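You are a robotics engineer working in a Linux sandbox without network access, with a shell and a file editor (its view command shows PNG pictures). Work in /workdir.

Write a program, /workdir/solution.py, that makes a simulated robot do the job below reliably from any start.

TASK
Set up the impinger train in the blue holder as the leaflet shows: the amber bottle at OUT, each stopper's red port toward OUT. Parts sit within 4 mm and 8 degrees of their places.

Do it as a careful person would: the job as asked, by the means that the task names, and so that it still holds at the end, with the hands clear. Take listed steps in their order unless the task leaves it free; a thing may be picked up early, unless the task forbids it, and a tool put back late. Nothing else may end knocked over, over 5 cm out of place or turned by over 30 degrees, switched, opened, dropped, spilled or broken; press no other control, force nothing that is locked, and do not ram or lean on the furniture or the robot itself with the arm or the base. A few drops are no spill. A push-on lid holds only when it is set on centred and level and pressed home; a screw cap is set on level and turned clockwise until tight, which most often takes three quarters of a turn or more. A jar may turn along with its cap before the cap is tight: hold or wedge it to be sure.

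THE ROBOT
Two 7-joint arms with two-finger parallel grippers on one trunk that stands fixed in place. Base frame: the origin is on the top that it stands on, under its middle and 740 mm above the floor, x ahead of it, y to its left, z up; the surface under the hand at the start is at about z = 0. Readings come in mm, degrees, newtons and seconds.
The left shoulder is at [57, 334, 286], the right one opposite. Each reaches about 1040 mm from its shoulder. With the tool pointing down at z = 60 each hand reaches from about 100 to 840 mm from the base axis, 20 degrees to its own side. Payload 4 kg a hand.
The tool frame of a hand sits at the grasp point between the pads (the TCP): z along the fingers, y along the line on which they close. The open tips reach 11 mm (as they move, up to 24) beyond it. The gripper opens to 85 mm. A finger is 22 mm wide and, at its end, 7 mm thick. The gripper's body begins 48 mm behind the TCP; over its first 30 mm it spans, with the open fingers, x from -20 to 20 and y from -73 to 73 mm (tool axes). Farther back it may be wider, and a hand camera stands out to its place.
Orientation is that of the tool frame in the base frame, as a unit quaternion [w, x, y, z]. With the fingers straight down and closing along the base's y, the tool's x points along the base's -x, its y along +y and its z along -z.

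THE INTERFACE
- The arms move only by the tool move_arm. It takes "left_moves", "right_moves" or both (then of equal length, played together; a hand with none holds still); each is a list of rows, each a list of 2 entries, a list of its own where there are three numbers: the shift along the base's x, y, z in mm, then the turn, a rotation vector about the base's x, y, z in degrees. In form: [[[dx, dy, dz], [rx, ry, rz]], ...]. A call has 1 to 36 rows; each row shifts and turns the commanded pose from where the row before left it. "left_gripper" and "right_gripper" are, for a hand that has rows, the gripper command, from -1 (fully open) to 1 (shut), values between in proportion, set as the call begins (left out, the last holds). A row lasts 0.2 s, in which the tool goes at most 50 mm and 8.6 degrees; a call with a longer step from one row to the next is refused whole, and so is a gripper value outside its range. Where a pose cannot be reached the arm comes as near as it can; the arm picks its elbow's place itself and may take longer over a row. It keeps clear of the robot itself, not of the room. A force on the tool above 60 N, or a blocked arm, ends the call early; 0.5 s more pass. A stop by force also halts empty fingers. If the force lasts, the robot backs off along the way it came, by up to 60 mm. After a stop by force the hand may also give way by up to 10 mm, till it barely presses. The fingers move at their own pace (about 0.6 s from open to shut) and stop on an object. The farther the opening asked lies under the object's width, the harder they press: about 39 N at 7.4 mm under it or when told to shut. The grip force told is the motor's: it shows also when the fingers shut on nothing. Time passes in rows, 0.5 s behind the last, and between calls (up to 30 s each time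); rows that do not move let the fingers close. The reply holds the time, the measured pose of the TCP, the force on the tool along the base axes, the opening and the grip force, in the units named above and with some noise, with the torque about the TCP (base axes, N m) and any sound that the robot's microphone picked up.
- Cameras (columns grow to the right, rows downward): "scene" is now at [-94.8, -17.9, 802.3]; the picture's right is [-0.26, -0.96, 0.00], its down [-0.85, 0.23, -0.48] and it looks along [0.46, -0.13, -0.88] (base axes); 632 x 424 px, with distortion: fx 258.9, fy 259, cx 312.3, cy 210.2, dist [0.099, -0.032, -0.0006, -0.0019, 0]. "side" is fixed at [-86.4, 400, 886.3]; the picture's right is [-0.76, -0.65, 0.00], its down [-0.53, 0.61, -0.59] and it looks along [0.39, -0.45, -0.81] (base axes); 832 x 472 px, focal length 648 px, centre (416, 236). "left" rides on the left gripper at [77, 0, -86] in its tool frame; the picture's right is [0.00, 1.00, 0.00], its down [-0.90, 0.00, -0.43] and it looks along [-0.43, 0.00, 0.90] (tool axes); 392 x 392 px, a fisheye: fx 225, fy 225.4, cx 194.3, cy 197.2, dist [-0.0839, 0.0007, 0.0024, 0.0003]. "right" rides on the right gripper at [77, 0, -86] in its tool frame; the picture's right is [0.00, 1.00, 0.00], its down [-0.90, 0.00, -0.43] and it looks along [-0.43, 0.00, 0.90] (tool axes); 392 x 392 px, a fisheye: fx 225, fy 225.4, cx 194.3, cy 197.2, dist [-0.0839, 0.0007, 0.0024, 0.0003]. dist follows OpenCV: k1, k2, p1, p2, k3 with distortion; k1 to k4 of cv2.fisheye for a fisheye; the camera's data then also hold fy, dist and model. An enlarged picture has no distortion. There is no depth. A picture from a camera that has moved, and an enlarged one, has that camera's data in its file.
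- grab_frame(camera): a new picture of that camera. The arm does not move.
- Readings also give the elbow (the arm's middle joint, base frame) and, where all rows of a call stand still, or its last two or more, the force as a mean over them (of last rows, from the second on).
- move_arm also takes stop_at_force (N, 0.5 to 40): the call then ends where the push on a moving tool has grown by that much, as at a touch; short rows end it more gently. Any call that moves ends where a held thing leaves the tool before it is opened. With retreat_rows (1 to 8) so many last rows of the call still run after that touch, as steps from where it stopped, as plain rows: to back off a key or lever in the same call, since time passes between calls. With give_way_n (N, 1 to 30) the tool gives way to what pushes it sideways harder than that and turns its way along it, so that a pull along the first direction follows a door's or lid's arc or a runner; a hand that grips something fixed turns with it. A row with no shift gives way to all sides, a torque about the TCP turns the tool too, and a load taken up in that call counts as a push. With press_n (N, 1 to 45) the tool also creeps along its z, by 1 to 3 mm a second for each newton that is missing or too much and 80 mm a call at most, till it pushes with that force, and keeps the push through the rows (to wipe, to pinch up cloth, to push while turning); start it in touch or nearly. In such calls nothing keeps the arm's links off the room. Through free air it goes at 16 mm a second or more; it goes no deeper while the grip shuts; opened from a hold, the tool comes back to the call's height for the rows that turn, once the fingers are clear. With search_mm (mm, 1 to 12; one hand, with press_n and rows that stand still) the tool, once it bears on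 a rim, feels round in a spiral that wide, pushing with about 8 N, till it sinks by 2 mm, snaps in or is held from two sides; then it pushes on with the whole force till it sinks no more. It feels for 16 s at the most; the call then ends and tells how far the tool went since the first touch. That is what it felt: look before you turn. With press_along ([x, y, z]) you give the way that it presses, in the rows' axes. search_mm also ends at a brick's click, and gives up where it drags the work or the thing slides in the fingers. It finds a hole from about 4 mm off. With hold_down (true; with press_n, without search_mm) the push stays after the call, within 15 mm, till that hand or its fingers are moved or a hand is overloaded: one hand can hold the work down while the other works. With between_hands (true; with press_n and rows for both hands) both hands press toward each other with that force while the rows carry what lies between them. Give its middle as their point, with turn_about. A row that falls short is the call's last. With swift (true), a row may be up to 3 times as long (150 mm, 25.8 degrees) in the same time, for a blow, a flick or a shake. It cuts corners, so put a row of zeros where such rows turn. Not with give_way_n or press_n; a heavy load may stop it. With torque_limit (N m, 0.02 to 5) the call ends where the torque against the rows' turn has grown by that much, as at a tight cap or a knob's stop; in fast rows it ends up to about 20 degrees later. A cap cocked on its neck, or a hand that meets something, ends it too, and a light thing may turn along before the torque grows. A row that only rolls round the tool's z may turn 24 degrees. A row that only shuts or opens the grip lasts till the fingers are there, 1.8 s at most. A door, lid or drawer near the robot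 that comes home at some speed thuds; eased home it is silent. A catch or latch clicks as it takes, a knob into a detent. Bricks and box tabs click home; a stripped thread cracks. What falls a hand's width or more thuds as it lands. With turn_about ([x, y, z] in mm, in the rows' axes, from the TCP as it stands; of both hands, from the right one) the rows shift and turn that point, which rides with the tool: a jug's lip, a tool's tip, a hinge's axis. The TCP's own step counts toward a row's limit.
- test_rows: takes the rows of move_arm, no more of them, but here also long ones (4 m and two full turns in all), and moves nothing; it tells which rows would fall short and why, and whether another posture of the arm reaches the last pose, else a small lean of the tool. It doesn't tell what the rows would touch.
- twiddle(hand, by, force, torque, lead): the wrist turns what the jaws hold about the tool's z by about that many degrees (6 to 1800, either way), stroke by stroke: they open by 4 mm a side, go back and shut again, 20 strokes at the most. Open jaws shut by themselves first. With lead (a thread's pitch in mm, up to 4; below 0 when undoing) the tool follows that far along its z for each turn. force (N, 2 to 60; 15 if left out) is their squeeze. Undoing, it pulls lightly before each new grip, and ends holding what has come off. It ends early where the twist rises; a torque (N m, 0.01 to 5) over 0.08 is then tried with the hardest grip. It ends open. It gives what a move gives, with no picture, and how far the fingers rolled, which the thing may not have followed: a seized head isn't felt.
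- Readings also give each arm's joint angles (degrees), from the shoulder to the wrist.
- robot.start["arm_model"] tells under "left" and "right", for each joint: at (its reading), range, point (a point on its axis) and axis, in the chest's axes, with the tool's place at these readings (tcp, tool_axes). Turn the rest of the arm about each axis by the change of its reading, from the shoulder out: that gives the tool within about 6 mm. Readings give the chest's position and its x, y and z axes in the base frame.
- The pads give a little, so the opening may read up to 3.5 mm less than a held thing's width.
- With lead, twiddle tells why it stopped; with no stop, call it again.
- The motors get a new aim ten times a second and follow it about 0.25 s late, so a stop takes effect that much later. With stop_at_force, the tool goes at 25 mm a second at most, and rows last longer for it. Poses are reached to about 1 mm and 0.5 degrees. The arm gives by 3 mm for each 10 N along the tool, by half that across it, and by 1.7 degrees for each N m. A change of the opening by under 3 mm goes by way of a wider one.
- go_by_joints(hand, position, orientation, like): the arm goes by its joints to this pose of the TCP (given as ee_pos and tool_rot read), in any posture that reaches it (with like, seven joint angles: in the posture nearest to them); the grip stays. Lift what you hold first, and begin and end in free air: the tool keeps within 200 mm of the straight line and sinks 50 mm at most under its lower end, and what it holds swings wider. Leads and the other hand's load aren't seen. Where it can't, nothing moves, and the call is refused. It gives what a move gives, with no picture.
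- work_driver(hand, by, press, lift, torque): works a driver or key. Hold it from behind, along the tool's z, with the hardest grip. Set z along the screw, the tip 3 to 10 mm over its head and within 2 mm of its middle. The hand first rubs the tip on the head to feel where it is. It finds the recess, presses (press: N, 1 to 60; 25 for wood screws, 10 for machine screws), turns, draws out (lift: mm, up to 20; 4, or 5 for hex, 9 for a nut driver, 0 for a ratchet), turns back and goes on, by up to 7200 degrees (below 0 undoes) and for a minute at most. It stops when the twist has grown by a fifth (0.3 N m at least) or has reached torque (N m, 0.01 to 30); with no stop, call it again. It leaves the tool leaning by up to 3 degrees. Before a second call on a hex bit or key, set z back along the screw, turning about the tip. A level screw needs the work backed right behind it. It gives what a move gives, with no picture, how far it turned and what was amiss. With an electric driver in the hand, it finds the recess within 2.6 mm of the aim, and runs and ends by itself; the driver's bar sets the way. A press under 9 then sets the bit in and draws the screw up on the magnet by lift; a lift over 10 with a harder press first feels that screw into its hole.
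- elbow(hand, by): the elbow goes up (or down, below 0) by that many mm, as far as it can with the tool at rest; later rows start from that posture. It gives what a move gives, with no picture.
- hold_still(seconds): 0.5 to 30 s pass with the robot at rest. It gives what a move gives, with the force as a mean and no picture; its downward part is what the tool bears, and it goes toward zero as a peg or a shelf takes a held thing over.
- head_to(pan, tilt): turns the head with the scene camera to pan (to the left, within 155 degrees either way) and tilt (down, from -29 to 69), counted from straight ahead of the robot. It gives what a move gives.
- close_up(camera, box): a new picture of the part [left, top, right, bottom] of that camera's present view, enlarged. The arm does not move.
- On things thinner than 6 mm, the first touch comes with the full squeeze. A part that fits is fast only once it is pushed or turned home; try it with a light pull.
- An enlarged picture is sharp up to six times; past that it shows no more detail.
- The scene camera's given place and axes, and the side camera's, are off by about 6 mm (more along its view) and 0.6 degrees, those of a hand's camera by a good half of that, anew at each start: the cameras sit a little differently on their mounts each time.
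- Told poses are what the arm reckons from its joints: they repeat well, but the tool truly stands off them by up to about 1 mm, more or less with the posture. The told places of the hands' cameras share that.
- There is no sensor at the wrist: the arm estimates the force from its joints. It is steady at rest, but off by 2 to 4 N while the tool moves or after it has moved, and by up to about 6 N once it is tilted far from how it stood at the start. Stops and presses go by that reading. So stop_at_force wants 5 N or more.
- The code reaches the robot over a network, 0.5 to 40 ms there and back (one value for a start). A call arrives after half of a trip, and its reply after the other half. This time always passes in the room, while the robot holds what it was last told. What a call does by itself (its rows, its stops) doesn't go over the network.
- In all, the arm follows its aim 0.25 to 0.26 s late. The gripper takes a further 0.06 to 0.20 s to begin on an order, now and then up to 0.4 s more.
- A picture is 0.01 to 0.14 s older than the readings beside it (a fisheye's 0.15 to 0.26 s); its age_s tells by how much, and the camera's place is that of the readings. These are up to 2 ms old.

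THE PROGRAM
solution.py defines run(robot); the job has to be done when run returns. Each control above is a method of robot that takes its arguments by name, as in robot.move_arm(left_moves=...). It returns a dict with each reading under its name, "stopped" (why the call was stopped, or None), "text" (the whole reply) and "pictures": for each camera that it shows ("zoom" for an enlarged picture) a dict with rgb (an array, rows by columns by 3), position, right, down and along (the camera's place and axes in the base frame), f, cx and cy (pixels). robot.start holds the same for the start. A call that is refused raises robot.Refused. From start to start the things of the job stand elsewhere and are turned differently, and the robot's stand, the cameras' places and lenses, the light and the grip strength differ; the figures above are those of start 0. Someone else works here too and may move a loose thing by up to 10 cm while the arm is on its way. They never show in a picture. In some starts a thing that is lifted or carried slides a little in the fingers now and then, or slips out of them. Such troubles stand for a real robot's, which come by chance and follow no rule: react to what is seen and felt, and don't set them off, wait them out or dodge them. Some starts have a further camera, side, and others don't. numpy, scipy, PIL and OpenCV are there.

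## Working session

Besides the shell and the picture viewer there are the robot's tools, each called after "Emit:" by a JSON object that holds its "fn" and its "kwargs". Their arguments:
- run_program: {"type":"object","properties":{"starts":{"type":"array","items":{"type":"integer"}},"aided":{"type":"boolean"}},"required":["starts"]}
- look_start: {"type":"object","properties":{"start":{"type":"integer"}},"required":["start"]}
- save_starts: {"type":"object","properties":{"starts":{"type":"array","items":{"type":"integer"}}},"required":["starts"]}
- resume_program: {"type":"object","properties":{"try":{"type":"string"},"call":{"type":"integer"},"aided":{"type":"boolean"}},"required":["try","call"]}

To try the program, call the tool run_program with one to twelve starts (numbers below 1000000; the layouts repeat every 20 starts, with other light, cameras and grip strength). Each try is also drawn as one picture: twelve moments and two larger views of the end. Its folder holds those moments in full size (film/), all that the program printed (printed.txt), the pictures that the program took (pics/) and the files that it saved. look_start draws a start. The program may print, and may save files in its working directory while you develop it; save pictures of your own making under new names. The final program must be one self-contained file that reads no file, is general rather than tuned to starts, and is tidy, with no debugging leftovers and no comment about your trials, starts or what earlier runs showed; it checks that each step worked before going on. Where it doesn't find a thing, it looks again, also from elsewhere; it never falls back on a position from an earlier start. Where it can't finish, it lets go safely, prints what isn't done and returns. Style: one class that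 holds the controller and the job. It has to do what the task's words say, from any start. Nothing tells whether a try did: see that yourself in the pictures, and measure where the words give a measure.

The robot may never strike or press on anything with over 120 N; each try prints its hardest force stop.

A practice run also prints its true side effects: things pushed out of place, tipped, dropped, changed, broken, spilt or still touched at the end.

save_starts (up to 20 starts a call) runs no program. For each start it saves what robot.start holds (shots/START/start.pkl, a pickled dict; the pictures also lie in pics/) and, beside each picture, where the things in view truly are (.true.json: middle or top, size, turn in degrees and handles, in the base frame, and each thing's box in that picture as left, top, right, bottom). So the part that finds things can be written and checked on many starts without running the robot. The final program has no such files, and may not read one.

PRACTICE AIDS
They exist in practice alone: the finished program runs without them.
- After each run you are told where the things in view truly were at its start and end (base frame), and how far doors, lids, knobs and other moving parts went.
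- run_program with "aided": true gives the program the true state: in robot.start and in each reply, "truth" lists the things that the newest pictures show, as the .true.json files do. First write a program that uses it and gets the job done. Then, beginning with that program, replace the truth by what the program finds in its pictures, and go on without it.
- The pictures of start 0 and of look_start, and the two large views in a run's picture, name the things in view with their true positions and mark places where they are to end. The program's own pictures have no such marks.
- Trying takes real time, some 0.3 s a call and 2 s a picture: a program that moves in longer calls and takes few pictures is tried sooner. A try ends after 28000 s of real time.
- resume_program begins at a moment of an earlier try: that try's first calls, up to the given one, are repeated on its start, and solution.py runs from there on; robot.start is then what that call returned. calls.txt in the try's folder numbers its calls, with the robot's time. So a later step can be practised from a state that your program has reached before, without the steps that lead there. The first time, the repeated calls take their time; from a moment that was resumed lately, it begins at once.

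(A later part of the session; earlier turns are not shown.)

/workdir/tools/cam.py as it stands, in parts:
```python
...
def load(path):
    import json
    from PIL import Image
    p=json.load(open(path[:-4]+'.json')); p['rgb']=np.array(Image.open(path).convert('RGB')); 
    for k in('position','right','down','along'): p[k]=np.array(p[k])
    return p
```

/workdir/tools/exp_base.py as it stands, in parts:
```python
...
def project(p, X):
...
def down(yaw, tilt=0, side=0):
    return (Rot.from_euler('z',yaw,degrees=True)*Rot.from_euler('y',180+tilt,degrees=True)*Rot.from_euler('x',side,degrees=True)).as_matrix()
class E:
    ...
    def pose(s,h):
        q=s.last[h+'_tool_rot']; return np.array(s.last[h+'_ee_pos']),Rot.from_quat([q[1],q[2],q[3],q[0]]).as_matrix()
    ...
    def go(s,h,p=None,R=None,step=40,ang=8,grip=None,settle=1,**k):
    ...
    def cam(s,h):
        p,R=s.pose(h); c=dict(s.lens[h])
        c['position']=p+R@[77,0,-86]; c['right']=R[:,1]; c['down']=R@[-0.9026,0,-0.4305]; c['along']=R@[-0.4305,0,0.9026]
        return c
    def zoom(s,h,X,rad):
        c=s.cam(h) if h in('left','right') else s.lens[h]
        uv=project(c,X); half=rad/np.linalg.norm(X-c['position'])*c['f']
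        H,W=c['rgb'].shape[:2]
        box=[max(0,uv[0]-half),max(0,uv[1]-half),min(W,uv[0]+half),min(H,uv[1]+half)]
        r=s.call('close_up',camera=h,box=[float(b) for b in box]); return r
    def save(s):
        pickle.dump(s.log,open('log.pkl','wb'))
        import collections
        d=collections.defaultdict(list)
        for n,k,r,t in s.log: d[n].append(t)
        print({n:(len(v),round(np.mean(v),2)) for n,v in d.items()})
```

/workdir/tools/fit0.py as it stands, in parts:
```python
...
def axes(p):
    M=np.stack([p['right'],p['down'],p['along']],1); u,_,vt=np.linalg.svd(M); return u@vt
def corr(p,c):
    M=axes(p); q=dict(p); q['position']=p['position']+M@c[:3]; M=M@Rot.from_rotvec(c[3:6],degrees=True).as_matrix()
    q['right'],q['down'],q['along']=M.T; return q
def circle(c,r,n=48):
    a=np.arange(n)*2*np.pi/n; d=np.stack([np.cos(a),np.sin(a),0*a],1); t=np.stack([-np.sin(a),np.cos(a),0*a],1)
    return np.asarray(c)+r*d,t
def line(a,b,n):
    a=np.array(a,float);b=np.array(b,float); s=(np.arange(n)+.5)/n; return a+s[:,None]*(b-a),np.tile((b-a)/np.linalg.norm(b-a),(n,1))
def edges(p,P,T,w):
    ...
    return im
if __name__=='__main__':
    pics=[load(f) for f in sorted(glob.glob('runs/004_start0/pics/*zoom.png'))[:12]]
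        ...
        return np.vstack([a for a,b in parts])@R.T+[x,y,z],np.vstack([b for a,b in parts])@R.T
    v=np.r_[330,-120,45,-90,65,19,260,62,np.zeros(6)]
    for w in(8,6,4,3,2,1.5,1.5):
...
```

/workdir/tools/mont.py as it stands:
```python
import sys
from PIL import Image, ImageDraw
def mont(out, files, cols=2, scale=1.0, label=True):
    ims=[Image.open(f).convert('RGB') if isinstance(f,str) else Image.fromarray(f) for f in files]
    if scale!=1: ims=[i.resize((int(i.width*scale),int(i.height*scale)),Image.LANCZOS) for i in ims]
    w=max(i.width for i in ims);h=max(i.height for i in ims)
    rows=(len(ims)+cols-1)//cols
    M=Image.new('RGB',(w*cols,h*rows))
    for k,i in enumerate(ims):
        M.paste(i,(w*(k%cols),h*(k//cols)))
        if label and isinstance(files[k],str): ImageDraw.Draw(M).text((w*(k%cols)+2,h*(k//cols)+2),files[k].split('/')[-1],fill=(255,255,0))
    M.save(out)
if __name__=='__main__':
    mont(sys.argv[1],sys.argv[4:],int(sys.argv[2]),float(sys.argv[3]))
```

View /workdir/tmp/a.png

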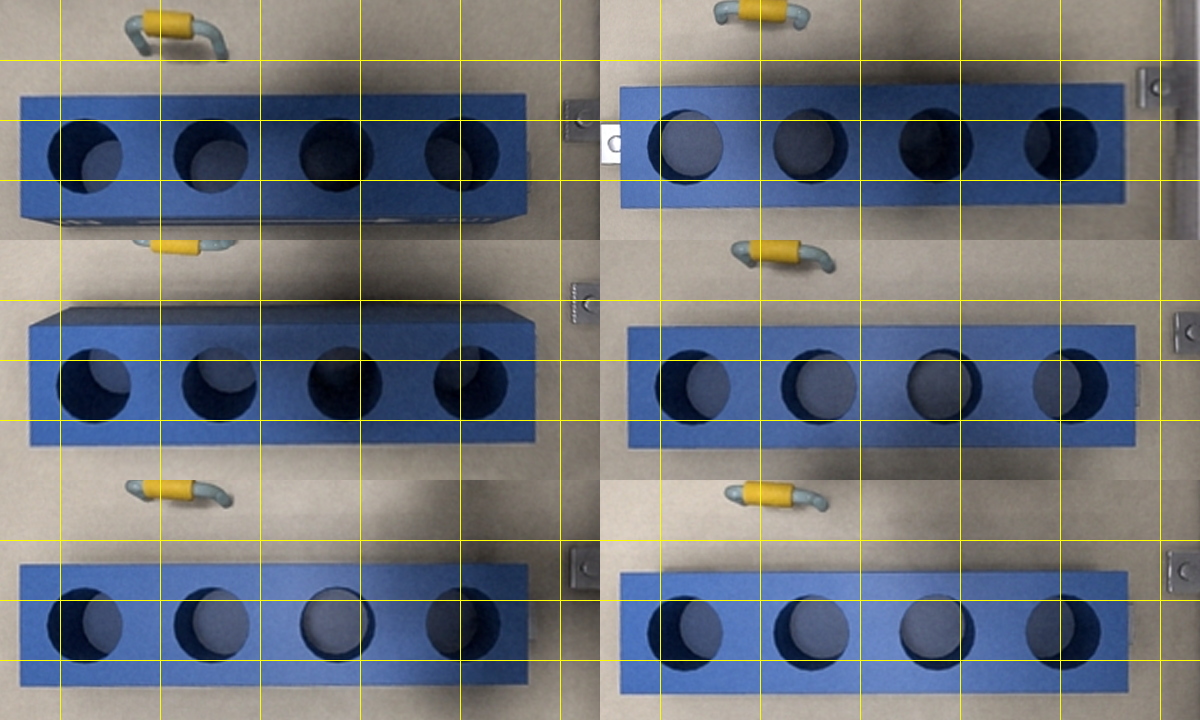

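```bash
cd /workdir; sed -i 's/v=np.r_\[330,-120,45,-90,65,19,260,62,np.zeros(6)\]/np.set_printoptions(suppress=True,linewidth=200); v=np.r_[315,-109,45,-90,63,18.7,253,61,np.zeros(6)]/' tools/fit0.py; python3 tools/fit0.py
```

```text
8 [ 315.57 -109.03   42.06  -90.04   61.75   18.27  248.98   59.77   -1.11   -0.13    7.67   -0.18   -0.23    0.28] 0.27500608209479505
6 [ 315.55 -109.04   42.08  -89.92   61.81   18.42  249.26   59.79   -1.12   -0.11    7.44   -0.18   -0.22    0.17] 0.2578254634721948
4 [ 315.5  -109.05   42.14  -89.78   61.86   18.42  249.44   59.74   -1.33   -0.1     7.22   -0.18   -0.15    0.04] 0.24937264633694478
3 [ 315.47 -109.06   42.16  -89.67   61.89   18.42  249.57   59.75   -1.48   -0.09    7.1    -0.19   -0.1    -0.05] 0.2460407048414306
2 [ 315.42 -109.07   42.18  -89.49   61.96   18.43  249.81   59.78   -1.72   -0.09    6.86   -0.19   -0.03   -0.2 ] 0.2416339335504764
1.5 [ 315.38 -109.07   42.2   -89.36   62.     18.43  249.96   59.79   -1.91   -0.1     6.73   -0.2     0.03   -0.31] 0.2366762618633053
1.5 [ 315.38 -109.07   42.2   -89.36   62.     18.43  249.97   59.79   -1.92   -0.1     6.72   -0.2     0.03   -0.31] 0.23713472727225882
[-0.07  0.19 -0.01] 0.07
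[-0.3  -0.51  0.06] 0.09
[-0.3  -0.71 -0.23] 0.102
[ 0.14 -0.28 -0.1 ] 0.166
[ 0.61  0.02 -0.31] 0.169
[0.07 0.06 0.02] 0.125
[-0.08 -0.08  0.08] 0.131
[-0.12  0.08  0.15] 0.08
[0.03 0.31 0.21] 0.17
[0.57 0.21 0.24] 0.182
[-0.29 -0.13  0.42] 0.137
[ 0.16 -0.07  0.08] 0.167
```

```bash
cd /workdir; cat tools/exp_base.py - > solution.py <<'EOF'
def g(w): return 1-2*w/85
def run(robot):
    e=E(robot)
    e.go('left',[400,450,400])
    H=np.array([315,-110,42.])
    def calib(h,yaws):
        for dx,dy,yaw,z in [(0,0,yaws[0],200),(0,0,yaws[1],200),(0,0,yaws[2],200),(0,0,yaws[3],200),(60,0,yaws[3],200),(-60,0,yaws[3],200),(0,60,yaws[3],260),(0,-60,yaws[3],260)]:
            e.go(h,H+[dx,dy,z-42],down(yaw)); e.zoom(h,H,130)
        p,R=e.pose(h)
        for w in(85,45,20,0):
            e.go(h,grip=g(w),settle=4); e.zoom(h,p+R[:,2]*5,w/2+25)
        e.go(h,grip=-1,settle=2)
    calib('right',[0,-90,-180,-90])
    e.go('right',[400,-400,350])
    calib('left',[0,-90,-180,-90])
    e.go('left',[300,200,350],down(-90))
    Rl=down(-90,-45)
    S=np.array([330,-110,300.])
    e.go('left',[330,0,300-25],Rl)
    print(e.cam('left')['position'])
    for name,X,yaw,w,z,mid,rad in [('stopper',(347,-483),-90,38,34,20,30),('bend',(430,-183),-110,12,46,20,36),('filter',(445,-62),-90,23,40,23,32),('bottle',(170,21),-90,36,95,50,62)]:
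        X=np.array(X,float)
        e.go('left',[330,250,350],Rl)
        e.go('right',[*X,250],down(yaw),grip=g(w+20))
        e.go('right',[*X,z+30]);e.go('right',[*X,z],step=10)
        e.zoom('right',np.r_[X,mid],rad)
        e.go('right',grip=g(w-8),settle=4)
        e.zoom('right',np.r_[X,mid],rad)
        e.go('right',[*X,250])
        e.go('right',S+[0,0,z-mid],down(0))
        e.zoom('right',S,rad)
        e.go('left',[330,0,300-25],Rl)
        e.zoom('left',S,rad)
        e.go('right',None,down(-90))
        e.zoom('left',S,rad)
        e.go('left',[330,250,350],Rl)
        e.go('right',[*X,250],down(yaw))
        e.go('right',[*X,z+10]);e.go('right',[*X,z],step=3)
        e.go('right',grip=g(w+20),settle=4)
        e.go('right',[*X,250])
        e.zoom('right',np.r_[X,mid],rad)
    e.go('right',[330,-250,330],down(-90))
    e.go('left',[365,260,300],down(0),grip=g(34))
    e.go('left',[365,260,160]);e.go('left',[365,260,132],step=10)
    e.zoom('left',np.array([365,260,114.]),30)
    e.go('left',grip=g(6),settle=4)
    e.zoom('left',np.array([365,260,114.]),30)
    e.go('left',[365,260,270],step=15)
    e.go('left',[330,0,370],down(0))
    e.zoom('left',np.array([330,0,370-68.]),60)
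    e.zoom('left',np.array([330,0,370-126.]),30)
    e.go('right',[330,-110,275],down(-180));e.go('right',[330,-110,275],down(-270,-45))
    e.zoom('right',np.array([330,0,370-68.]),70)
    e.zoom('right',np.array([330,0,370-120.]),20)
    e.zoom('right',np.array([330,0,370-20.]),25)
    e.go('left',[330,200,370],down(0))
    e.zoom('right',np.array([330,200,370+70.]),130)
    e.go('left',[330,200,370],down(-90))
    e.zoom('right',np.array([330,200,370+70.]),130)
    e.go('left',[330,200,370],down(0))
    e.save()
EOF
```

```text
(no output)
```

Emit:
{"fn": "run_program", "kwargs": {"starts": [0,20], "aided": true}}

```text
start 0: the program ran to its end; ended at 206 s after 159 calls; force stops 0; side effects: trn dip is still touched; picture: runs/005_start0/film.png
truly, at the start (base frame, mm): clear impinger bottle middle [170.0, 21.0, 50.0], turned -149.0 degrees; impinger stopper middle [450.0, 21.0, 20.0], turned -122.0 degrees; dip tube middle [285.0, 260.0, 64.0], turned 90.0 degrees; clear impinger bottle middle [260.0, 191.0, 50.0], turned -116.0 degrees; impinger stopper middle [371.0, 109.0, 20.0], turned 95.0 degrees; dip tube middle [325.0, 260.0, 64.0], turned 90.0 degrees; clear impinger bottle middle [256.0, 81.0, 50.0], turned 178.0 degrees; impinger stopper middle [237.0, -455.0, 20.0], turned -38.0 degrees; dip tube middle [365.0, 260.0, 64.0], turned 90.0 degrees; amber impinger bottle middle [399.0, 170.0, 50.0], turned 105.0 degrees; impinger stopper middle [347.0, -483.0, 20.0], turned -150.0 degrees; dip tube middle [405.0, 260.0, 64.0], turned 90.0 degrees; glass bend middle [385.0, -56.0, 20.0], turned 86.0 degrees; glass bend middle [430.0, -183.0, 20.0], turned -110.0 degrees; glass bend middle [450.0, -537.0, 20.0],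 turned -137.0 degrees; inlet filter middle [445.0, -62.0, 23.0], turned 58.0 degrees
truly, at the end (base frame, mm): clear impinger bottle middle [171.0, 20.0, 50.0], turned -149.0 degrees; impinger stopper middle [450.0, 21.0, 20.0], turned -122.0 degrees; dip tube middle [285.0, 260.0, 64.0], turned 90.0 degrees; clear impinger bottle middle [260.0, 191.0, 50.0], turned -116.0 degrees; impinger stopper middle [371.0, 109.0, 20.0], turned 95.0 degrees; dip tube middle [325.0, 260.0, 64.0], turned 90.0 degrees; clear impinger bottle middle [256.0, 81.0, 50.0], turned 178.0 degrees; impinger stopper middle [237.0, -455.0, 20.0], turned -38.0 degrees; dip tube middle [330.0, 200.0, 303.0], turned 89.0 degrees; amber impinger bottle middle [399.0, 170.0, 50.0], turned 105.0 degrees; impinger stopper middle [347.0, -482.0, 20.0], turned -151.0 degrees; dip tube middle [405.0, 260.0, 64.0], turned 90.0 degrees; glass bend middle [385.0, -56.0, 20.0], turned 86.0 degrees; glass bend middle [430.0, -182.0, 20.0], turned -110.0 degrees; glass bend middle [450.0, -537.0, 20.0], turned -137.0 degrees; inlet filter middle [447.0, -61.0, 23.0], turned 56.0 degrees
5.8 err [ 0.1 -0.1 -0.2] [-0.3 -0.   0.5] q [21.8, 6.3, -19.4, 93.4, 2.4, 80.9, 49.0] F [-1.3, -1.6, -0.1] w 36.0 38.1
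left t 167.9 err [ 0.7  0.  -0.6] [-0.2  0.3  0.1] q [-42.4, 88.8, -159.0, 112.5, 49.3, 103.7, 175.4] F [2.0, 1.8, 0.0] w 85.1 0.0
right t 169.8 err [-0.5  0.1 -0.3] [ 0.2 -0.1  0.4] q [46.9, 14.2, -31.7, 103.8, 8.3, 64.1, 9.0] F [-1.1, -0.6, -0.2] w 36.0 37.7
right t 171.3 err [-0.3 -0.3  0.4] [-0.2 -0.2 -0. ] q [54.4, 27.6, -24.3, 117.5, 18.1, 38.3, -0.2] F [-1.0, -0.8, -0.1] w 36.0 38.6
right t 172.9 err [ 0.7 -0.2  0.7] [-0.1  0.1 -0. ] q [55.0, 28.8, -23.6, 117.9, 19.0, 36.8, -0.9] F [-0.7, -2.3, 2.3] w 36.0 38.3
right t 174.6 err [-0.1 -0.1 -1.1] [0. 0. 0.] q [55.1, 28.9, -23.5, 118.0, 19.1, 36.6, -1.0] F [-1.2, -2.0, 1.1] w 56.0 0.0
right t 176.1 err [0.1 0.9 0.4] [0.1 0.1 0. ] q [47.9, 14.1, -30.4, 103.5, 8.0, 64.3, 9.4] F [-1.7, -2.2, -0.8] w 56.0 0.1
right t 178.6 err [ 0.3 -0.5 -0.5] [ 0.2  0.2 -0. ] q [12.7, -3.4, -3.0, 105.6, -0.4, 77.8, 74.4] F [-1.3, -1.0, 0.1] w 56.0 0.0
left t 181.9 err [-0.9  0.   0.7] [ 0.2 -0.3  0.2] q [-43.7, 49.4, -114.1, 104.9, 44.7, 97.7, 106.4] F [-2.2, 1.3, 0.4] w 33.6 0.0
left t 183.5 err [-0.1 -0.2 -0.6] [-0.   0.2 -0.1] q [-39.6, 59.4, -100.5, 121.6, 58.8, 82.6, 97.1] F [-0.6, -0.6, 0.4] w 33.6 0.0
left t 184.8 err [0.1 0.9 0.2] [0.1 0.  0. ] q [-38.6, 61.4, -96.9, 124.0, 62.5, 79.9, 95.2] F [-0.9, 0.6, 0.2] w 33.6 0.0
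left t 186.7 err [0. 0. 0.] [0. 0. 0.] q [-38.6, 61.4, -96.9, 124.0, 62.5, 79.9, 95.2] F [-0.5, 0.4, 0.5] w 14.1 29.7
left t 189.4 err [ 0.1 -0.4  0.4] [0. 0. 0.] q [-43.1, 51.2, -111.4, 108.8, 46.8, 94.1, 105.0] F [-1.9, 0.8, -0.9] w 14.1 29.2
left t 191.8 err [ 0.  -1.2  0.9] [-0.  -0.1  0.2] q [7.7, 39.7, -89.8, 74.9, 40.7, 101.4, 92.0] F [-0.7, -0.1, 1.2] w 14.1 28.5
right t 194.9 err [0.1 0.  0.7] [-0.1  0.1 -0.1] q [27.7, 8.4, -13.0, 103.7, 2.1, 68.3, -41.5] F [-0.4, -2.9, 1.3] w 56.0 0.0
right t 198.2 err [ 0.6 -0.3 -0.1] [-0.  -0.1  0. ] q [3.0, 5.1, 3.4, 127.2, -53.7, 62.0, -56.8] F [-1.7, -1.3, 0.6] w 56.0 0.0
left t 200.2 err [-0.6 -0.1 -0.1] [-0.2  0.2 -0.3] q [-35.4, 41.6, -116.7, 95.4, 37.3, 103.0, 101.6] F [-0.4, 0.4, 0.4] w 14.1 28.9
left t 203.3 err [ 0.3 -0.3 -0.9] [-0.2  0.1  0.4] q [-22.6, 55.0, -129.0, 95.6, 45.6, 116.9, 172.5] F [-0.8, 0.0, 0.2] w 14.1 29.1
left t 206.4 err [ 0.5 -0.1  1.4] [-0.1  0.2 -0.6] q [-41.0, 34.5, -111.0, 94.9, 32.0, 97.6, 111.2] F [0.9, 1.0, 0.0] w 14.1 29.7
{'move_arm': (102, np.float64(1.83)), 'close_up': (57, np.float64(0.97))}

start 20: the program ran to its end; ended at 206 s after 159 calls; force stops 0; side effects: trn dip is still touched; picture: runs/005_start20/film.png
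truly, at the start (base frame, mm): clear impinger bottle middle [170.0, 21.0, 50.0], turned -149.0 degrees; impinger stopper middle [450.0, 21.0, 20.0], turned -122.0 degrees; dip tube middle [285.0, 260.0, 64.0], turned 90.0 degrees; clear impinger bottle middle [260.0, 191.0, 50.0], turned -116.0 degrees; impinger stopper middle [371.0, 109.0, 20.0], turned 95.0 degrees; dip tube middle [325.0, 260.0, 64.0], turned 90.0 degrees; clear impinger bottle middle [256.0, 81.0, 50.0], turned 178.0 degrees; impinger stopper middle [237.0, -455.0, 20.0], turned -38.0 degrees; dip tube middle [365.0, 260.0, 64.0], turned 90.0 degrees; amber impinger bottle middle [399.0, 170.0, 50.0], turned 105.0 degrees; impinger stopper middle [347.0, -483.0, 20.0], turned -150.0 degrees; dip tube middle [405.0, 260.0, 64.0], turned 90.0 degrees; glass bend middle [385.0, -56.0, 20.0], turned 86.0 degrees; glass bend middle [430.0, -183.0, 20.0], turned -110.0 degrees; glass bend middle [450.0, -537.0, 20.0], turned -137.0 degrees; inlet filter middle [445.0, -62.0, 23.0], turned 58.0 degrees
truly, at the end (base frame, mm): clear impinger bottle middle [171.0, 21.0, 50.0], turned -149.0 degrees; impinger stopper middle [450.0, 21.0, 20.0], turned -122.0 degrees; dip tube middle [285.0, 260.0, 64.0], turned 90.0 degrees; clear impinger bottle middle [260.0, 191.0, 50.0], turned -116.0 degrees; impinger stopper middle [371.0, 109.0, 20.0], turned 95.0 degrees; dip tube middle [325.0, 260.0, 64.0], turned 90.0 degrees; clear impinger bottle middle [256.0, 81.0, 50.0], turned 178.0 degrees; impinger stopper middle [237.0, -455.0, 20.0], turned -38.0 degrees; dip tube middle [329.0, 200.0, 303.0], turned 90.0 degrees; amber impinger bottle middle [399.0, 170.0, 50.0], turned 105.0 degrees;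 impinger stopper middle [298.0, -509.0, 20.0], turned -151.0 degrees; dip tube middle [405.0, 260.0, 64.0], turned 90.0 degrees; glass bend middle [385.0, -56.0, 20.0], turned 86.0 degrees; glass bend middle [431.0, -183.0, 20.0], turned -110.0 degrees; glass bend middle [450.0, -537.0, 20.0], turned -137.0 degrees; inlet filter middle [445.0, -62.0, 23.0], turned 56.0 degrees
] F [-1.3, 2.2, -0.6] w 85.2 0.0
right t 164.8 err [ 0.7  0.5 -0.1] [-0.1  0.4  0.3] q [18.4, 6.7, -23.1, 92.9, 2.5, 81.2, 48.5] F [1.1, 0.5, -0.1] w 36.0 32.1
left t 166.9 err [-0.2 -0.6 -0.1] [-0.  -0.   0.2] q [-42.5, 88.5, -159.1, 112.7, 49.3, 103.6, 175.4] F [-1.8, 1.9, -1.4] w 85.2 0.0
right t 168.8 err [-1.1  0.2 -0.5] [ 0.1 -0.2  0.2] q [44.9, 14.7, -34.5, 103.7, 9.3, 64.4, 7.6] F [0.0, 0.6, 0.0] w 36.0 31.9
right t 170.3 err [ 0.5 -0.3  1. ] [0. 0. 0.] q [51.8, 28.3, -27.9, 117.3, 20.9, 39.1, -3.1] F [1.0, 0.0, -0.4] w 36.0 32.6
right t 171.8 err [ 0.5  0.1 -0.7] [0. 0. 0.] q [52.6, 29.6, -26.9, 117.9, 22.0, 37.1, -4.1] F [0.5, -0.4, 0.5] w 36.0 31.8
right t 173.5 err [0. 0. 0.] [0. 0. 0.] q [52.6, 29.6, -26.9, 117.9, 22.0, 37.1, -4.1] F [0.7, -0.5, 0.7] w 56.0 0.1
right t 175.0 err [0.4 0.3 0.6] [0.1 0.1 0. ] q [44.5, 14.7, -34.9, 103.5, 9.4, 64.5, 7.6] F [1.1, -0.7, 0.9] w 56.0 0.1
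right t 177.5 err [-0.8  0.   0. ] [ 0.  -0.2 -0.3] q [7.9, -3.5, -7.8, 105.6, -0.5, 77.7, 74.1] F [-0.2, 1.1, 0.6] w 56.0 0.1
left t 180.8 err [0.  0.1 0.4] [ 0.1 -0.2  0. ] q [-43.2, 50.1, -114.4, 104.7, 45.1, 98.4, 106.1] F [0.9, -1.0, 0.1] w 33.5 0.0
left t 182.3 err [-0.4 -0.6 -0.2] [0. 0. 0.] q [-39.6, 59.7, -100.9, 121.7, 58.9, 82.9, 97.0] F [0.4, 1.5, -0.7] w 33.5 0.0
left t 183.6 err [0.3 0.8 0.1] [0. 0. 0.] q [-38.7, 61.9, -97.3, 124.1, 62.8, 80.3, 95.2] F [0.9, 0.9, 0.7] w 33.5 0.0
left t 186.0 err [0. 0. 0.] [0. 0. 0.] q [-38.7, 61.9, -97.3, 124.1, 62.8, 80.3, 95.2] F [0.7, 0.8, 0.6] w 14.0 29.0
left t 188.7 err [ 0.4 -0.1  0.5] [0. 0. 0.] q [-43.1, 51.5, -111.7, 108.8, 47.0, 94.3, 105.0] F [0.6, 1.0, -0.1] w 14.0 28.6
left t 191.0 err [ 0.  -0.3 -1. ] [-0.1  0.  -0. ] q [7.3, 39.8, -90.1, 75.4, 40.8, 101.1, 92.0] F [0.7, 1.4, 0.2] w 14.0 29.1
right t 194.1 err [ 0.7 -0.1 -1.2] [-0.   0.2 -0.1] q [24.1, 8.8, -17.0, 103.8, 2.6, 67.9, -41.9] F [0.7, -0.5, 0.3] w 56.0 0.0
right t 197.5 err [-0.8 -0.9  1.3] [-0.4 -0.1  0. ] q [-0.5, 4.6, -0.7, 127.0, -52.9, 61.5, -58.0] F [-0.8, -2.1, 1.8] w 56.0 0.0
left t 199.4 err [-0.1  0.3  0.6] [-0.1  0.1 -0. ] q [-35.3, 41.6, -116.8, 95.3, 37.4, 103.2, 101.2] F [0.4, 0.5, -0.6] w 14.0 29.2
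left t 202.6 err [ 0.4 -0.2 -0.8] [-0.1 -0.1  0.3] q [-22.3, 55.0, -129.0, 95.7, 45.8, 117.2, 172.4] F [1.3, -0.6, 0.6] w 14.0 29.0
left t 205.7 err [ 0.1 -0.2  0.9] [-0.2  0.  -0.3] q [-41.1, 34.6, -111.5, 95.2, 32.2, 97.4, 110.7] F [0.6, 0.8, 0.1] w 14.0 29.2
{'move_arm': (102, np.float64(1.78)), 'close_up': (57, np.float64(0.98))}
```

```bash
cd /workdir; ls runs/
```

```text
002_start0
003_start0
004_start0
005_start0
005_start20
```

```bash
cd /workdir; F=(runs/005_start0/pics/*zoom.png); echo ${#F[@]}; python3 tools/mont.py tmp/a.png 6 0.7 ${F[@]:8:4} ${F[@]:20:2} ${F[@]:24:24};  python3 tools/mont.py tmp/b.png 5 0.85 ${F[@]:48:9}; grep -n "" runs/005_start20/printed.txt | sed -n 28,48p | cut -c1-200
```

```text
57
28:left t 52.9 err [0. 0. 0.] [0. 0. 0.] q [35.3, 65.1, -97.2, 61.7, 70.8, 107.6, 168.6] F [2.2, 0.5, 0.3] w 85.2 0.0
29:left t 55.6 err [-0.4 -0.1  0.4] [-0.4 -0.1 -0.2] q [-21.7, 56.5, -132.0, 102.5, 43.3, 114.8, 165.3] F [0.8, 0.8, -0.8] w 85.2 0.0
30:left t 57.5 err [ 0.6 -0.   0.1] [0.3 0.2 0.1] q [-16.9, 82.3, -129.0, 122.3, 78.0, 76.0, 156.6] F [-1.0, 1.7, -1.5] w 85.2 0.1
31:[330.44817999 115.22535239 282.03506426]
32:left t 59.6 err [-0.6 -0.1  0.3] [-0.3 -0.1 -0.2] q [-42.2, 88.8, -159.4, 112.7, 49.2, 103.9, 175.4] F [-0.5, 1.4, -1.2] w 85.2 0.0
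33:right t 61.1 err [-0.6  0.2 -0.9] [-0.1  0.1 -0.2] q [-22.0, 6.1, 6.8, 111.5, -0.6, 62.4, 118.8] F [0.9, 0.7, 0.5] w 58.4 0.0
34:right t 62.8 err [0.1 0.8 0.2] [-0.2  0.   0. ] q [-23.7, 27.3, 5.5, 128.0, -5.3, 24.8, 123.1] F [0.3, 2.0, 1.5] w 58.4 0.0
35:right t 64.3 err [ 0.3 -0.9 -0.4] [ 0.5 -0.  -0. ] q [-26.0, 32.4, 3.4, 128.9, -5.9, 19.0, 124.2] F [0.8, -0.9, 0.3] w 58.4 0.0
36:right t 66.0 err [0.1 0.4 0. ] [0. 0. 0.] q [-26.0, 32.4, 3.3, 128.9, -5.9, 19.0, 124.2] F [0.5, -0.6, 0.1] w 30.4 0.1
37:right t 68.0 err [-0.3  0.1  1.1] [-0.1 -0.1  0.1] q [-21.5, 6.0, 7.6, 111.2, -1.0, 62.9, 119.4] F [1.3, 0.9, -0.6] w 30.4 0.0
38:right t 71.1 err [-0.2  1.4 -0.8] [0.  0.1 0. ] q [15.2, 7.7, -27.2, 98.1, 3.6, 75.1, 136.8] F [0.8, 1.7, 1.1] w 30.4 0.2
39:left t 73.2 err [ 0.1 -0.4 -0.2] [ 0.4 -0.   0.2] q [-13.6, 85.5, -133.0, 122.6, 80.1, 82.0, 154.7] F [-0.8, 1.6, -1.1] w 85.2 0.0
40:right t 76.3 err [-0.1 -0.2 -0.1] [-0.1  0.1 -0.1] q [22.4, 7.0, -18.9, 98.5, 2.4, 74.9, 48.1] F [0.7, 0.8, 0.6] w 30.4 0.0
41:left t 78.4 err [0.  0.5 0.2] [-0.5 -0.1  0. ] q [-42.1, 89.1, -159.7, 112.7, 49.4, 104.0, 175.3] F [0.6, 2.2, -1.1] w 85.2 0.2
42:right t 81.3 err [-0.1 -0.3  0. ] [-0.1 -0.1 -0.1] q [-15.4, 6.0, 14.2, 111.6, -1.6, 62.5, 120.3] F [-0.7, 1.9, 0.2] w 30.4 0.1
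43:right t 83.2 err [-0.5  1.2 -0.3] [-0.1  0.1 -0. ] q [-21.2, 30.6, 9.0, 129.3, -12.4, 20.8, 130.5] F [0.5, 0.8, 0.8] w 30.4 0.1
44:right t 84.7 err [0.9 0.4 0.5] [0. 0. 0.] q [-22.0, 32.2, 8.1, 129.3, -12.7, 19.0, 130.8] F [0.6, 0.3, 0.9] w 30.4 0.0
45:right t 86.6 err [-0.1 -0.5  0.1] [0. 0. 0.] q [-22.1, 32.2, 8.1, 129.3, -12.7, 19.1, 130.8] F [0.7, 0.3, 0.8] w 58.4 0.0
46:right t 88.5 err [-0.7  0.4 -0.1] [-0.  -0.2  0.1] q [-16.2, 5.8, 13.4, 111.7, -1.5, 62.4, 120.1] F [0.2, -0.4, 0.1] w 58.4 0.1
47:left t 89.4 err [0.2 0.2 0.1] [ 0.1 -0.  -0.1] q [-42.0, 88.7, -159.5, 112.5, 49.3, 104.2, 175.2] F [-0.4, 1.5, -1.3] w 85.2 0.0
48:right t 91.8 err [0.1 0.1 0.1] [0.1 0.1 0. ] q [20.4, 15.6, -1.3, 99.1, 0.3, 65.3, 48.4] F [-0.4, -1.4, 0.3] w 32.4 0.0
```

View /workdir/tmp/a.png

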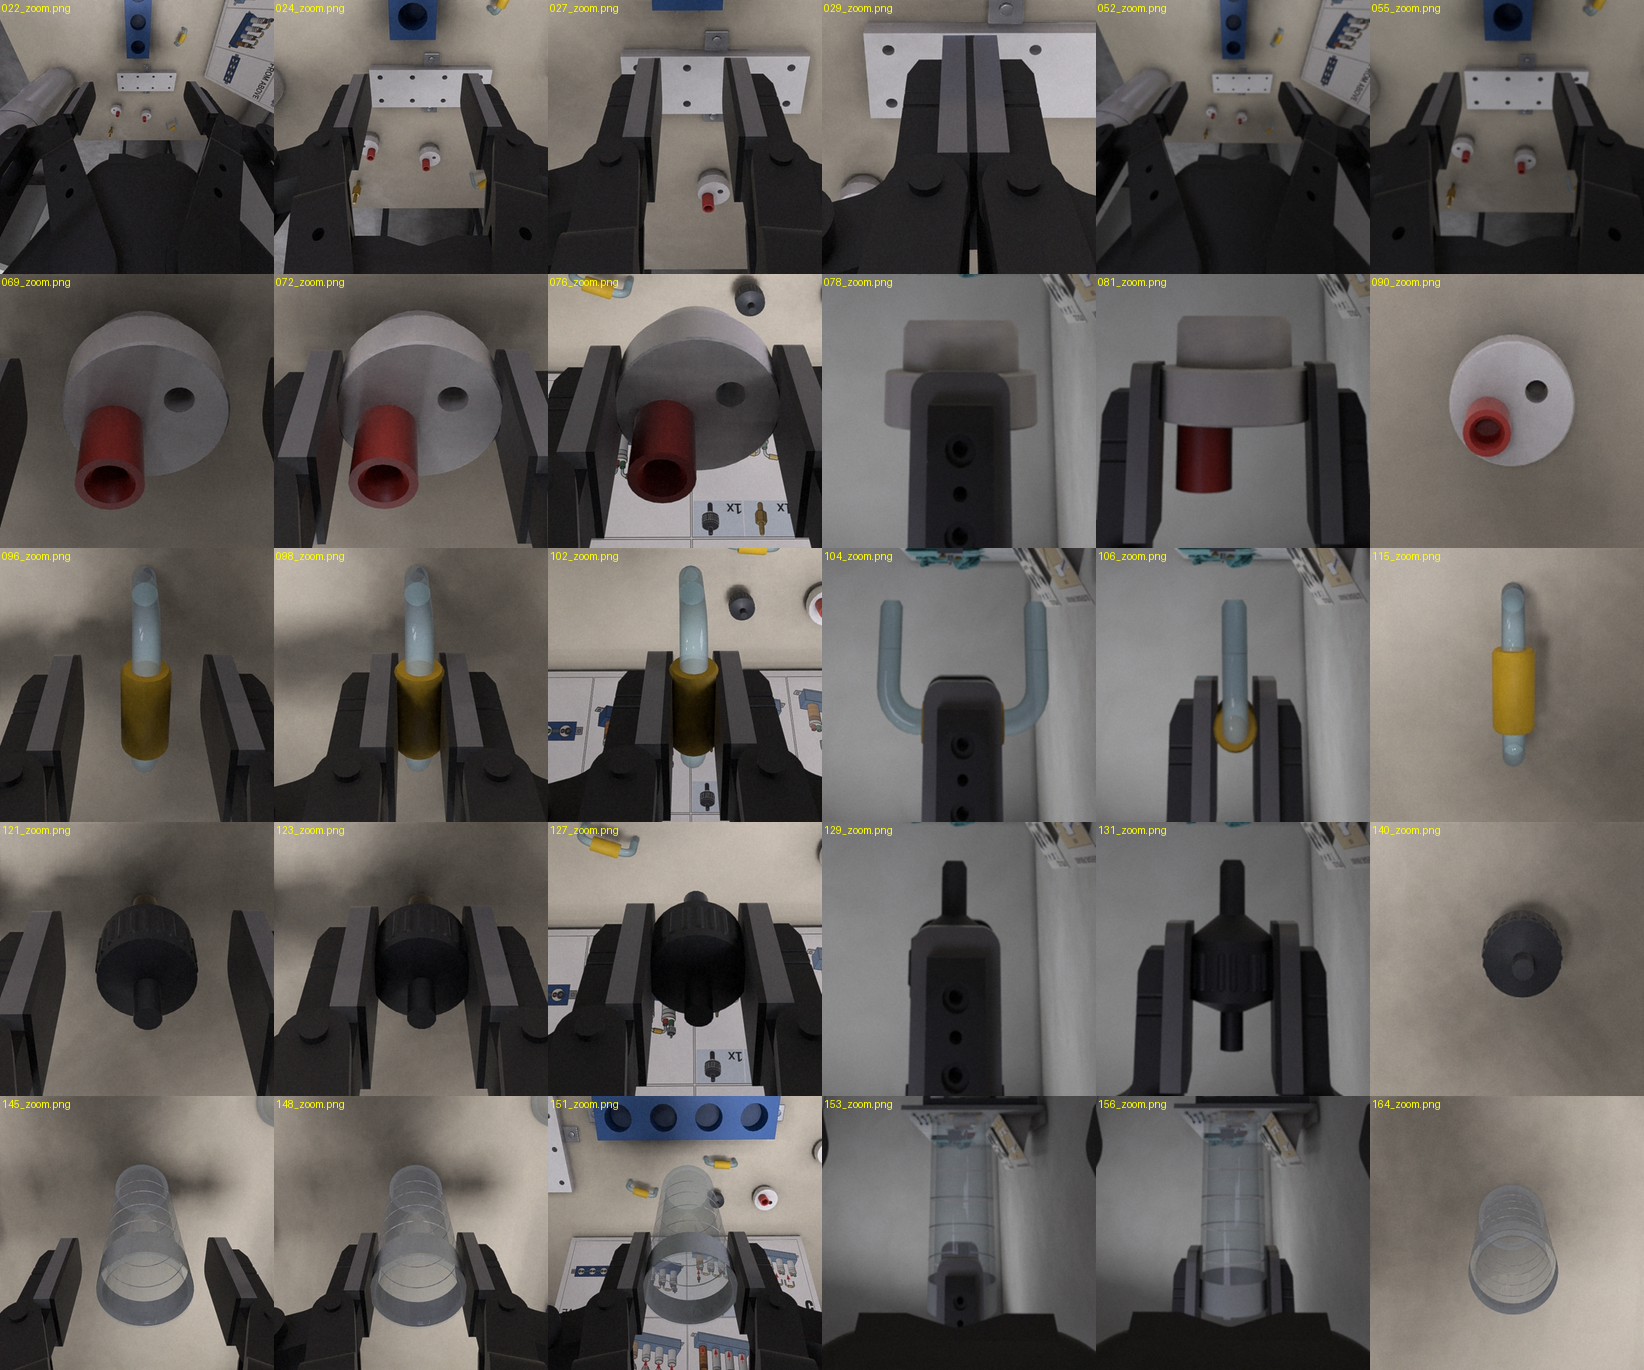

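View /workdir/tmp/b.png

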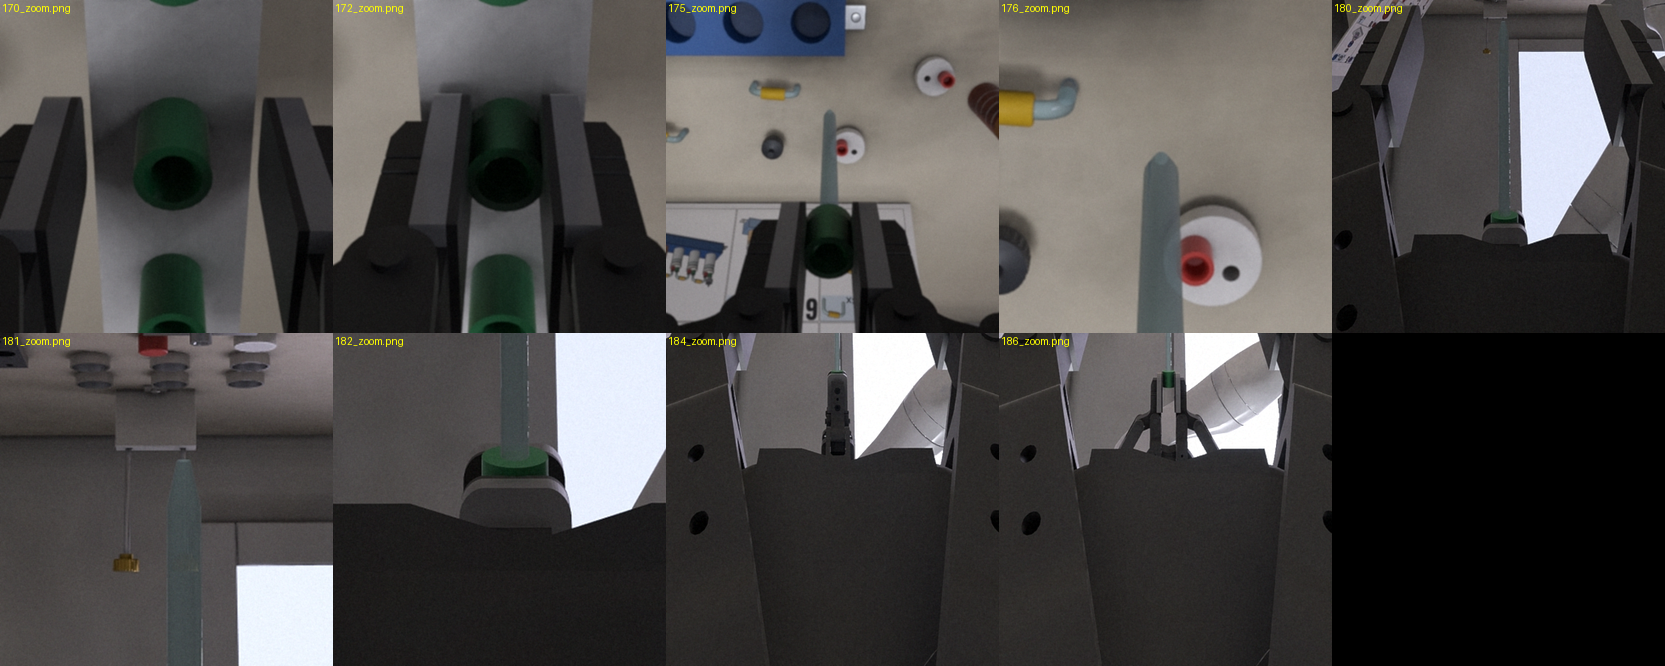

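```bash
cd /workdir; cat > tools/fit1.py <<'EOF'
import sys,glob,pickle; sys.path.insert(0,'tools')
from fit0 import *
np.set_printoptions(suppress=True,linewidth=200)
def model(v):
    x,y,z,yaw,pitch,r,L,W=v
    parts=[circle([(i-1.5)*pitch,0,0],r) for i in range(4)]
    c=[(-L/2,-W/2,0),(L/2,-W/2,0),(L/2,W/2,0),(-L/2,W/2,0)]
    parts+=[line(c[i],c[(i+1)%4],[40,10][i%2]) for i in range(4)]
    R=Rot.from_euler('z',yaw,degrees=True).as_matrix()
    return np.vstack([a for a,b in parts])@R.T+[x,y,z],np.vstack([b for a,b in parts])@R.T
def calib(pics,free):
    v=np.r_[315,-110,42,-90,62,18.5,250,60,np.zeros(6)]; v[10]=3
    for w in(8,6,4,3,2,1.5,1.5):
        P,T=model(v[:8]); obs=[edges(corr(p,v[8:]),P,T,w) for p in pics]
        def res(d):
            u=v.copy(); u[free]+=d
            P,T=model(u[:8]); return np.concatenate([(((project(corr(p,u[8:]),P)-e)*n).sum(1))[ok] for p,(e,n,ok) in zip(pics,obs)])
        s=least_squares(res,np.zeros(len(free)),loss='cauchy',f_scale=w/6); v[free]+=s.x
    print(np.round(v,2),np.median(abs(s.fun)))
    P,T=model(v[:8]); out=[]
    for p,(e,n,ok) in zip(pics,obs):
        f=lambda d:(((project(corr(p,v[8:]),P+d)-e)*n).sum(1))[ok]
        s=least_squares(f,np.zeros(3),loss='cauchy',f_scale=.3); out.append(s.x)
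    print(np.round(np.array(out).T,2))
    return v[8:]
if __name__=='__main__':
    C={}
    for st in(0,20):
        F=sorted(glob.glob(f'runs/005_start{st}/pics/*zoom.png'))
        for h,k in(('right',0),('left',12)):
            print(st,h)
            C[st,h]=calib([load(f) for f in F[k:k+8]],[0,1,3,5,8,9,10,11,12,13])
    pickle.dump(C,open('tmp/C.pkl','wb'))
EOF
python3 tools/fit1.py
```

```text
0 right
[ 315.69 -108.68   42.    -90.26   62.     18.47  250.     60.     -0.09   -1.31    6.64   -0.37   -0.49    0.41] 0.1860912877848645
[[ 0.03  0.05 -0.1  -0.47 -0.03  0.19 -0.02 -0.08]
 [-0.02 -0.1  -0.22 -0.01  0.29  0.14  0.02  0.02]
 [ 0.26 -0.32 -0.29 -0.21 -0.31 -0.06  0.34 -0.43]]
0 left
[ 315.53 -110.6    42.    -89.84   62.     18.28  250.     60.      3.      0.82    7.24   -0.14   -0.6    -0.57] 0.2900592802101106
[[-0.19  0.13 -0.05 -0.57  0.2  -0.13  0.02  0.35]
 [ 0.05  0.02  0.28 -0.27 -0.2   0.32  0.69 -0.22]
 [ 0.53  0.92 -0.65  0.1   0.58 -0.97  0.85  0.39]]
20 right
[ 314.51 -108.88   42.    -90.14   62.     18.52  250.     60.      3.18    1.82    6.9    -0.41   -0.04    0.4 ] 0.18131475837665761
[[-0.02 -0.01  0.31  0.05 -0.01 -0.11  0.05 -0.07]
 [ 0.08  0.12 -0.34 -0.08  0.18 -0.16 -0.18  0.13]
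 [ 0.42  0.02  0.39 -0.   -0.06 -0.73 -0.03 -0.14]]
20 left
[ 316.45 -109.11   42.    -89.66   62.     18.34  250.     60.     -1.15   -4.55   -1.08   -0.34   -0.32   -0.05] 0.27644717672410624
[[-0.27  0.03  0.29 -0.5   0.23 -0.37 -0.04  0.4 ]
 [ 0.06  0.16 -0.03 -0.13 -0.68  0.38  0.4  -0.64]
 [ 0.85  0.5  -0.15  0.22  0.59 -0.39  0.46  0.59]]
```

```bash
cd /workdir; cat > tools/rect.py <<'EOF'
import sys,glob,pickle; sys.path.insert(0,'tools')
from fit0 import *
from mont import mont
CAM_AX=np.array([[0,1,0],[-0.9026,0,-0.4305],[-0.4305,0,0.9026]]).T
CAM_AX/=np.linalg.norm(CAM_AX,axis=0)
def tool(p):
    R=axes(p)@CAM_AX.T; return p['position']-R@[77,0,-86],R
def plane(p,o,a,b,ra,rb,res,grid=5,gain=1):
    A,B=np.meshgrid(np.arange(ra[0],ra[1],res),np.arange(rb[0],rb[1],res))
    uv=project(p,o+A[...,None]*a+B[...,None]*b).astype(np.float32)
    im=cv2.remap(p['rgb'],uv[...,0],uv[...,1],cv2.INTER_CUBIC); im=np.clip(255*(im/255.)**(1/gain),0,255).astype(np.uint8)
    o2=im.copy()
    for x in range(int(np.ceil(ra[0]/grid))*grid,int(ra[1]),grid):
        u=int(round((x-ra[0])/res)); cv2.line(o2,(u,0),(u,5000),(255,255,0),1); 
        if x%(2*grid)==0: cv2.putText(im,str(x),(u+2,10),0,.35,(0,255,255));cv2.putText(o2,str(x),(u+2,10),0,.35,(0,255,255))
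    for y in range(int(np.ceil(rb[0]/grid))*grid,int(rb[1]),grid):
        u=int(round((y-rb[0])/res)); cv2.line(o2,(0,u),(5000,u),(255,255,0),1); 
        if y%(2*grid)==0: cv2.putText(im,str(y),(0,u-2),0,.35,(0,255,255));cv2.putText(o2,str(y),(0,u-2),0,.35,(0,255,255))
    return cv2.addWeighted(im,.7,o2,.3,0)
EOF
python3 -c "
import sys; sys.path.insert(0,'tools')
from rect import *
C=pickle.load(open('tmp/C.pkl','rb'))
ims=[]
for st in (0,20):
    F=sorted(glob.glob(f'runs/005_start{st}/pics/*zoom.png'))
    for h,k in(('right',8),('left',20)):
        for j in (2,3):
            p=load(F[k+j]); o,R=tool(p)
            ims.append(plane(corr(p,C[st,h]),o+11*R[:,0],R[:,1],-R[:,2],(-25,25),(-28,24),.125,gain=1.8))
mont('tmp/a.png',ims,4)
log=pickle.load(open('runs/005_start0/log.pkl','rb'))
print(log[20][2]['text'])
"
```

```text
1.60 times; it has an f, cx and cy of its own
```

View /workdir/tmp/a.png

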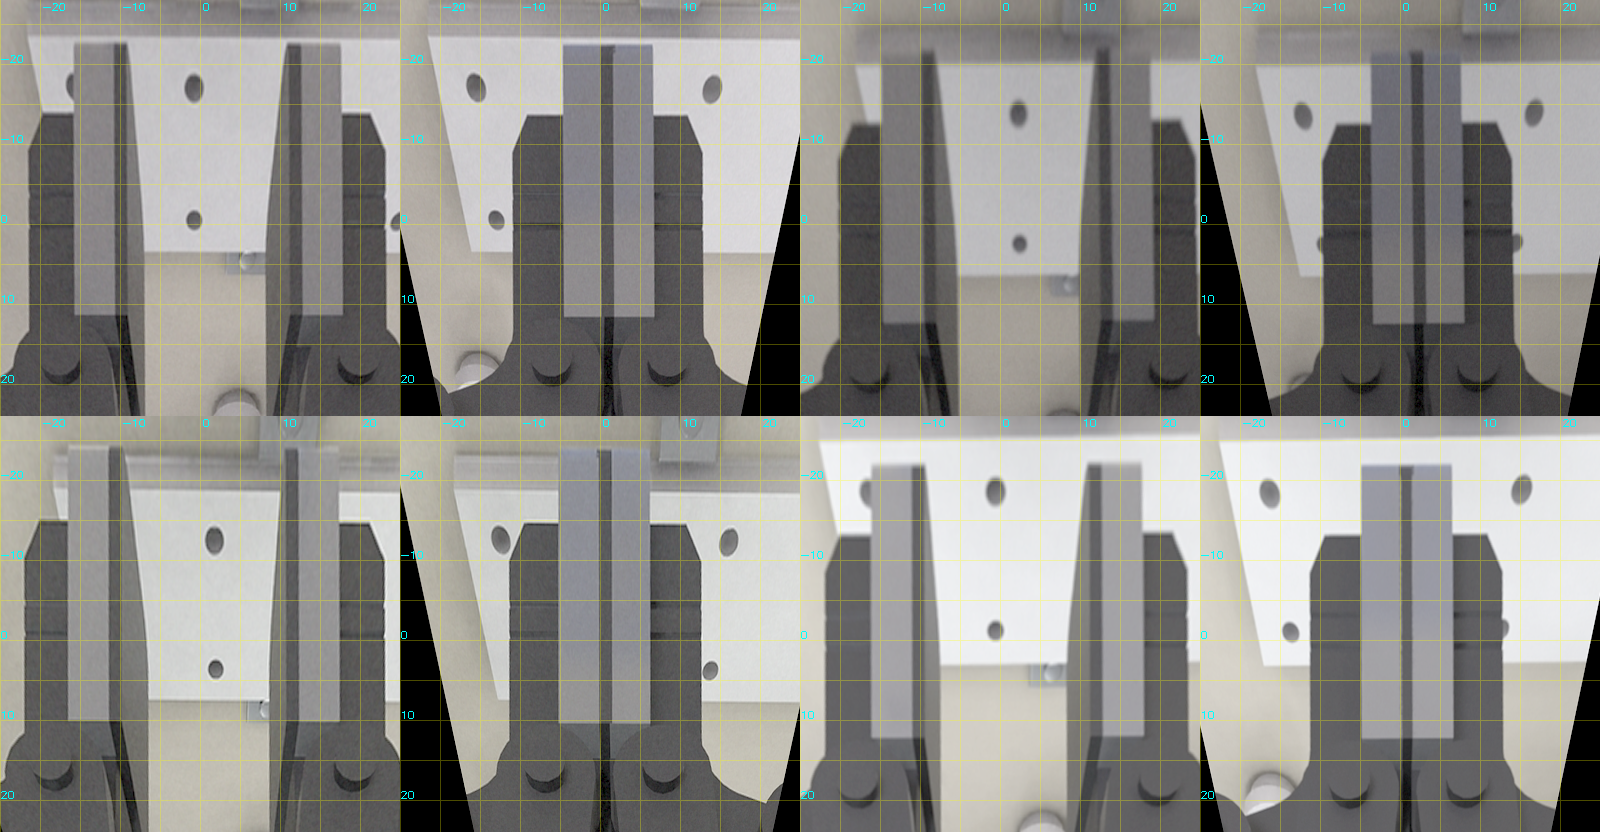

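```bash
cd /workdir; python3 -c "
import sys; sys.path.insert(0,'tools')
from rect import *
C=pickle.load(open('tmp/C.pkl','rb'))
ims=[]
F=sorted(glob.glob(f'runs/005_start20/pics/*zoom.png'))
for j in (8,9):
    p=load(F[j]); im=cv2.resize(p['rgb'],None,fx=2,fy=2,interpolation=cv2.INTER_CUBIC); ims.append((255*(im/255.)**.6).astype(np.uint8)); print(p['f'])
p=load(F[9]); o,R=tool(p)
for s in (1,):
    ims.append(plane(corr(p,C[20,'right']),o+s*22.5*R[:,1],R[:,0],-R[:,2],(-25,25),(-30,24),.07,gain=1.8))
F=sorted(glob.glob(f'runs/005_start0/pics/*zoom.png'))
p=load(F[37]); print(F[37]);ims.append((255*(cv2.resize(p['rgb'],None,fx=2,fy=2,interpolation=cv2.INTER_CUBIC)/255.)**.5).astype(np.uint8))
mont('tmp/a.png',ims,2)
"
```

```text
174.1
359.1
runs/005_start0/pics/123_zoom.png
```

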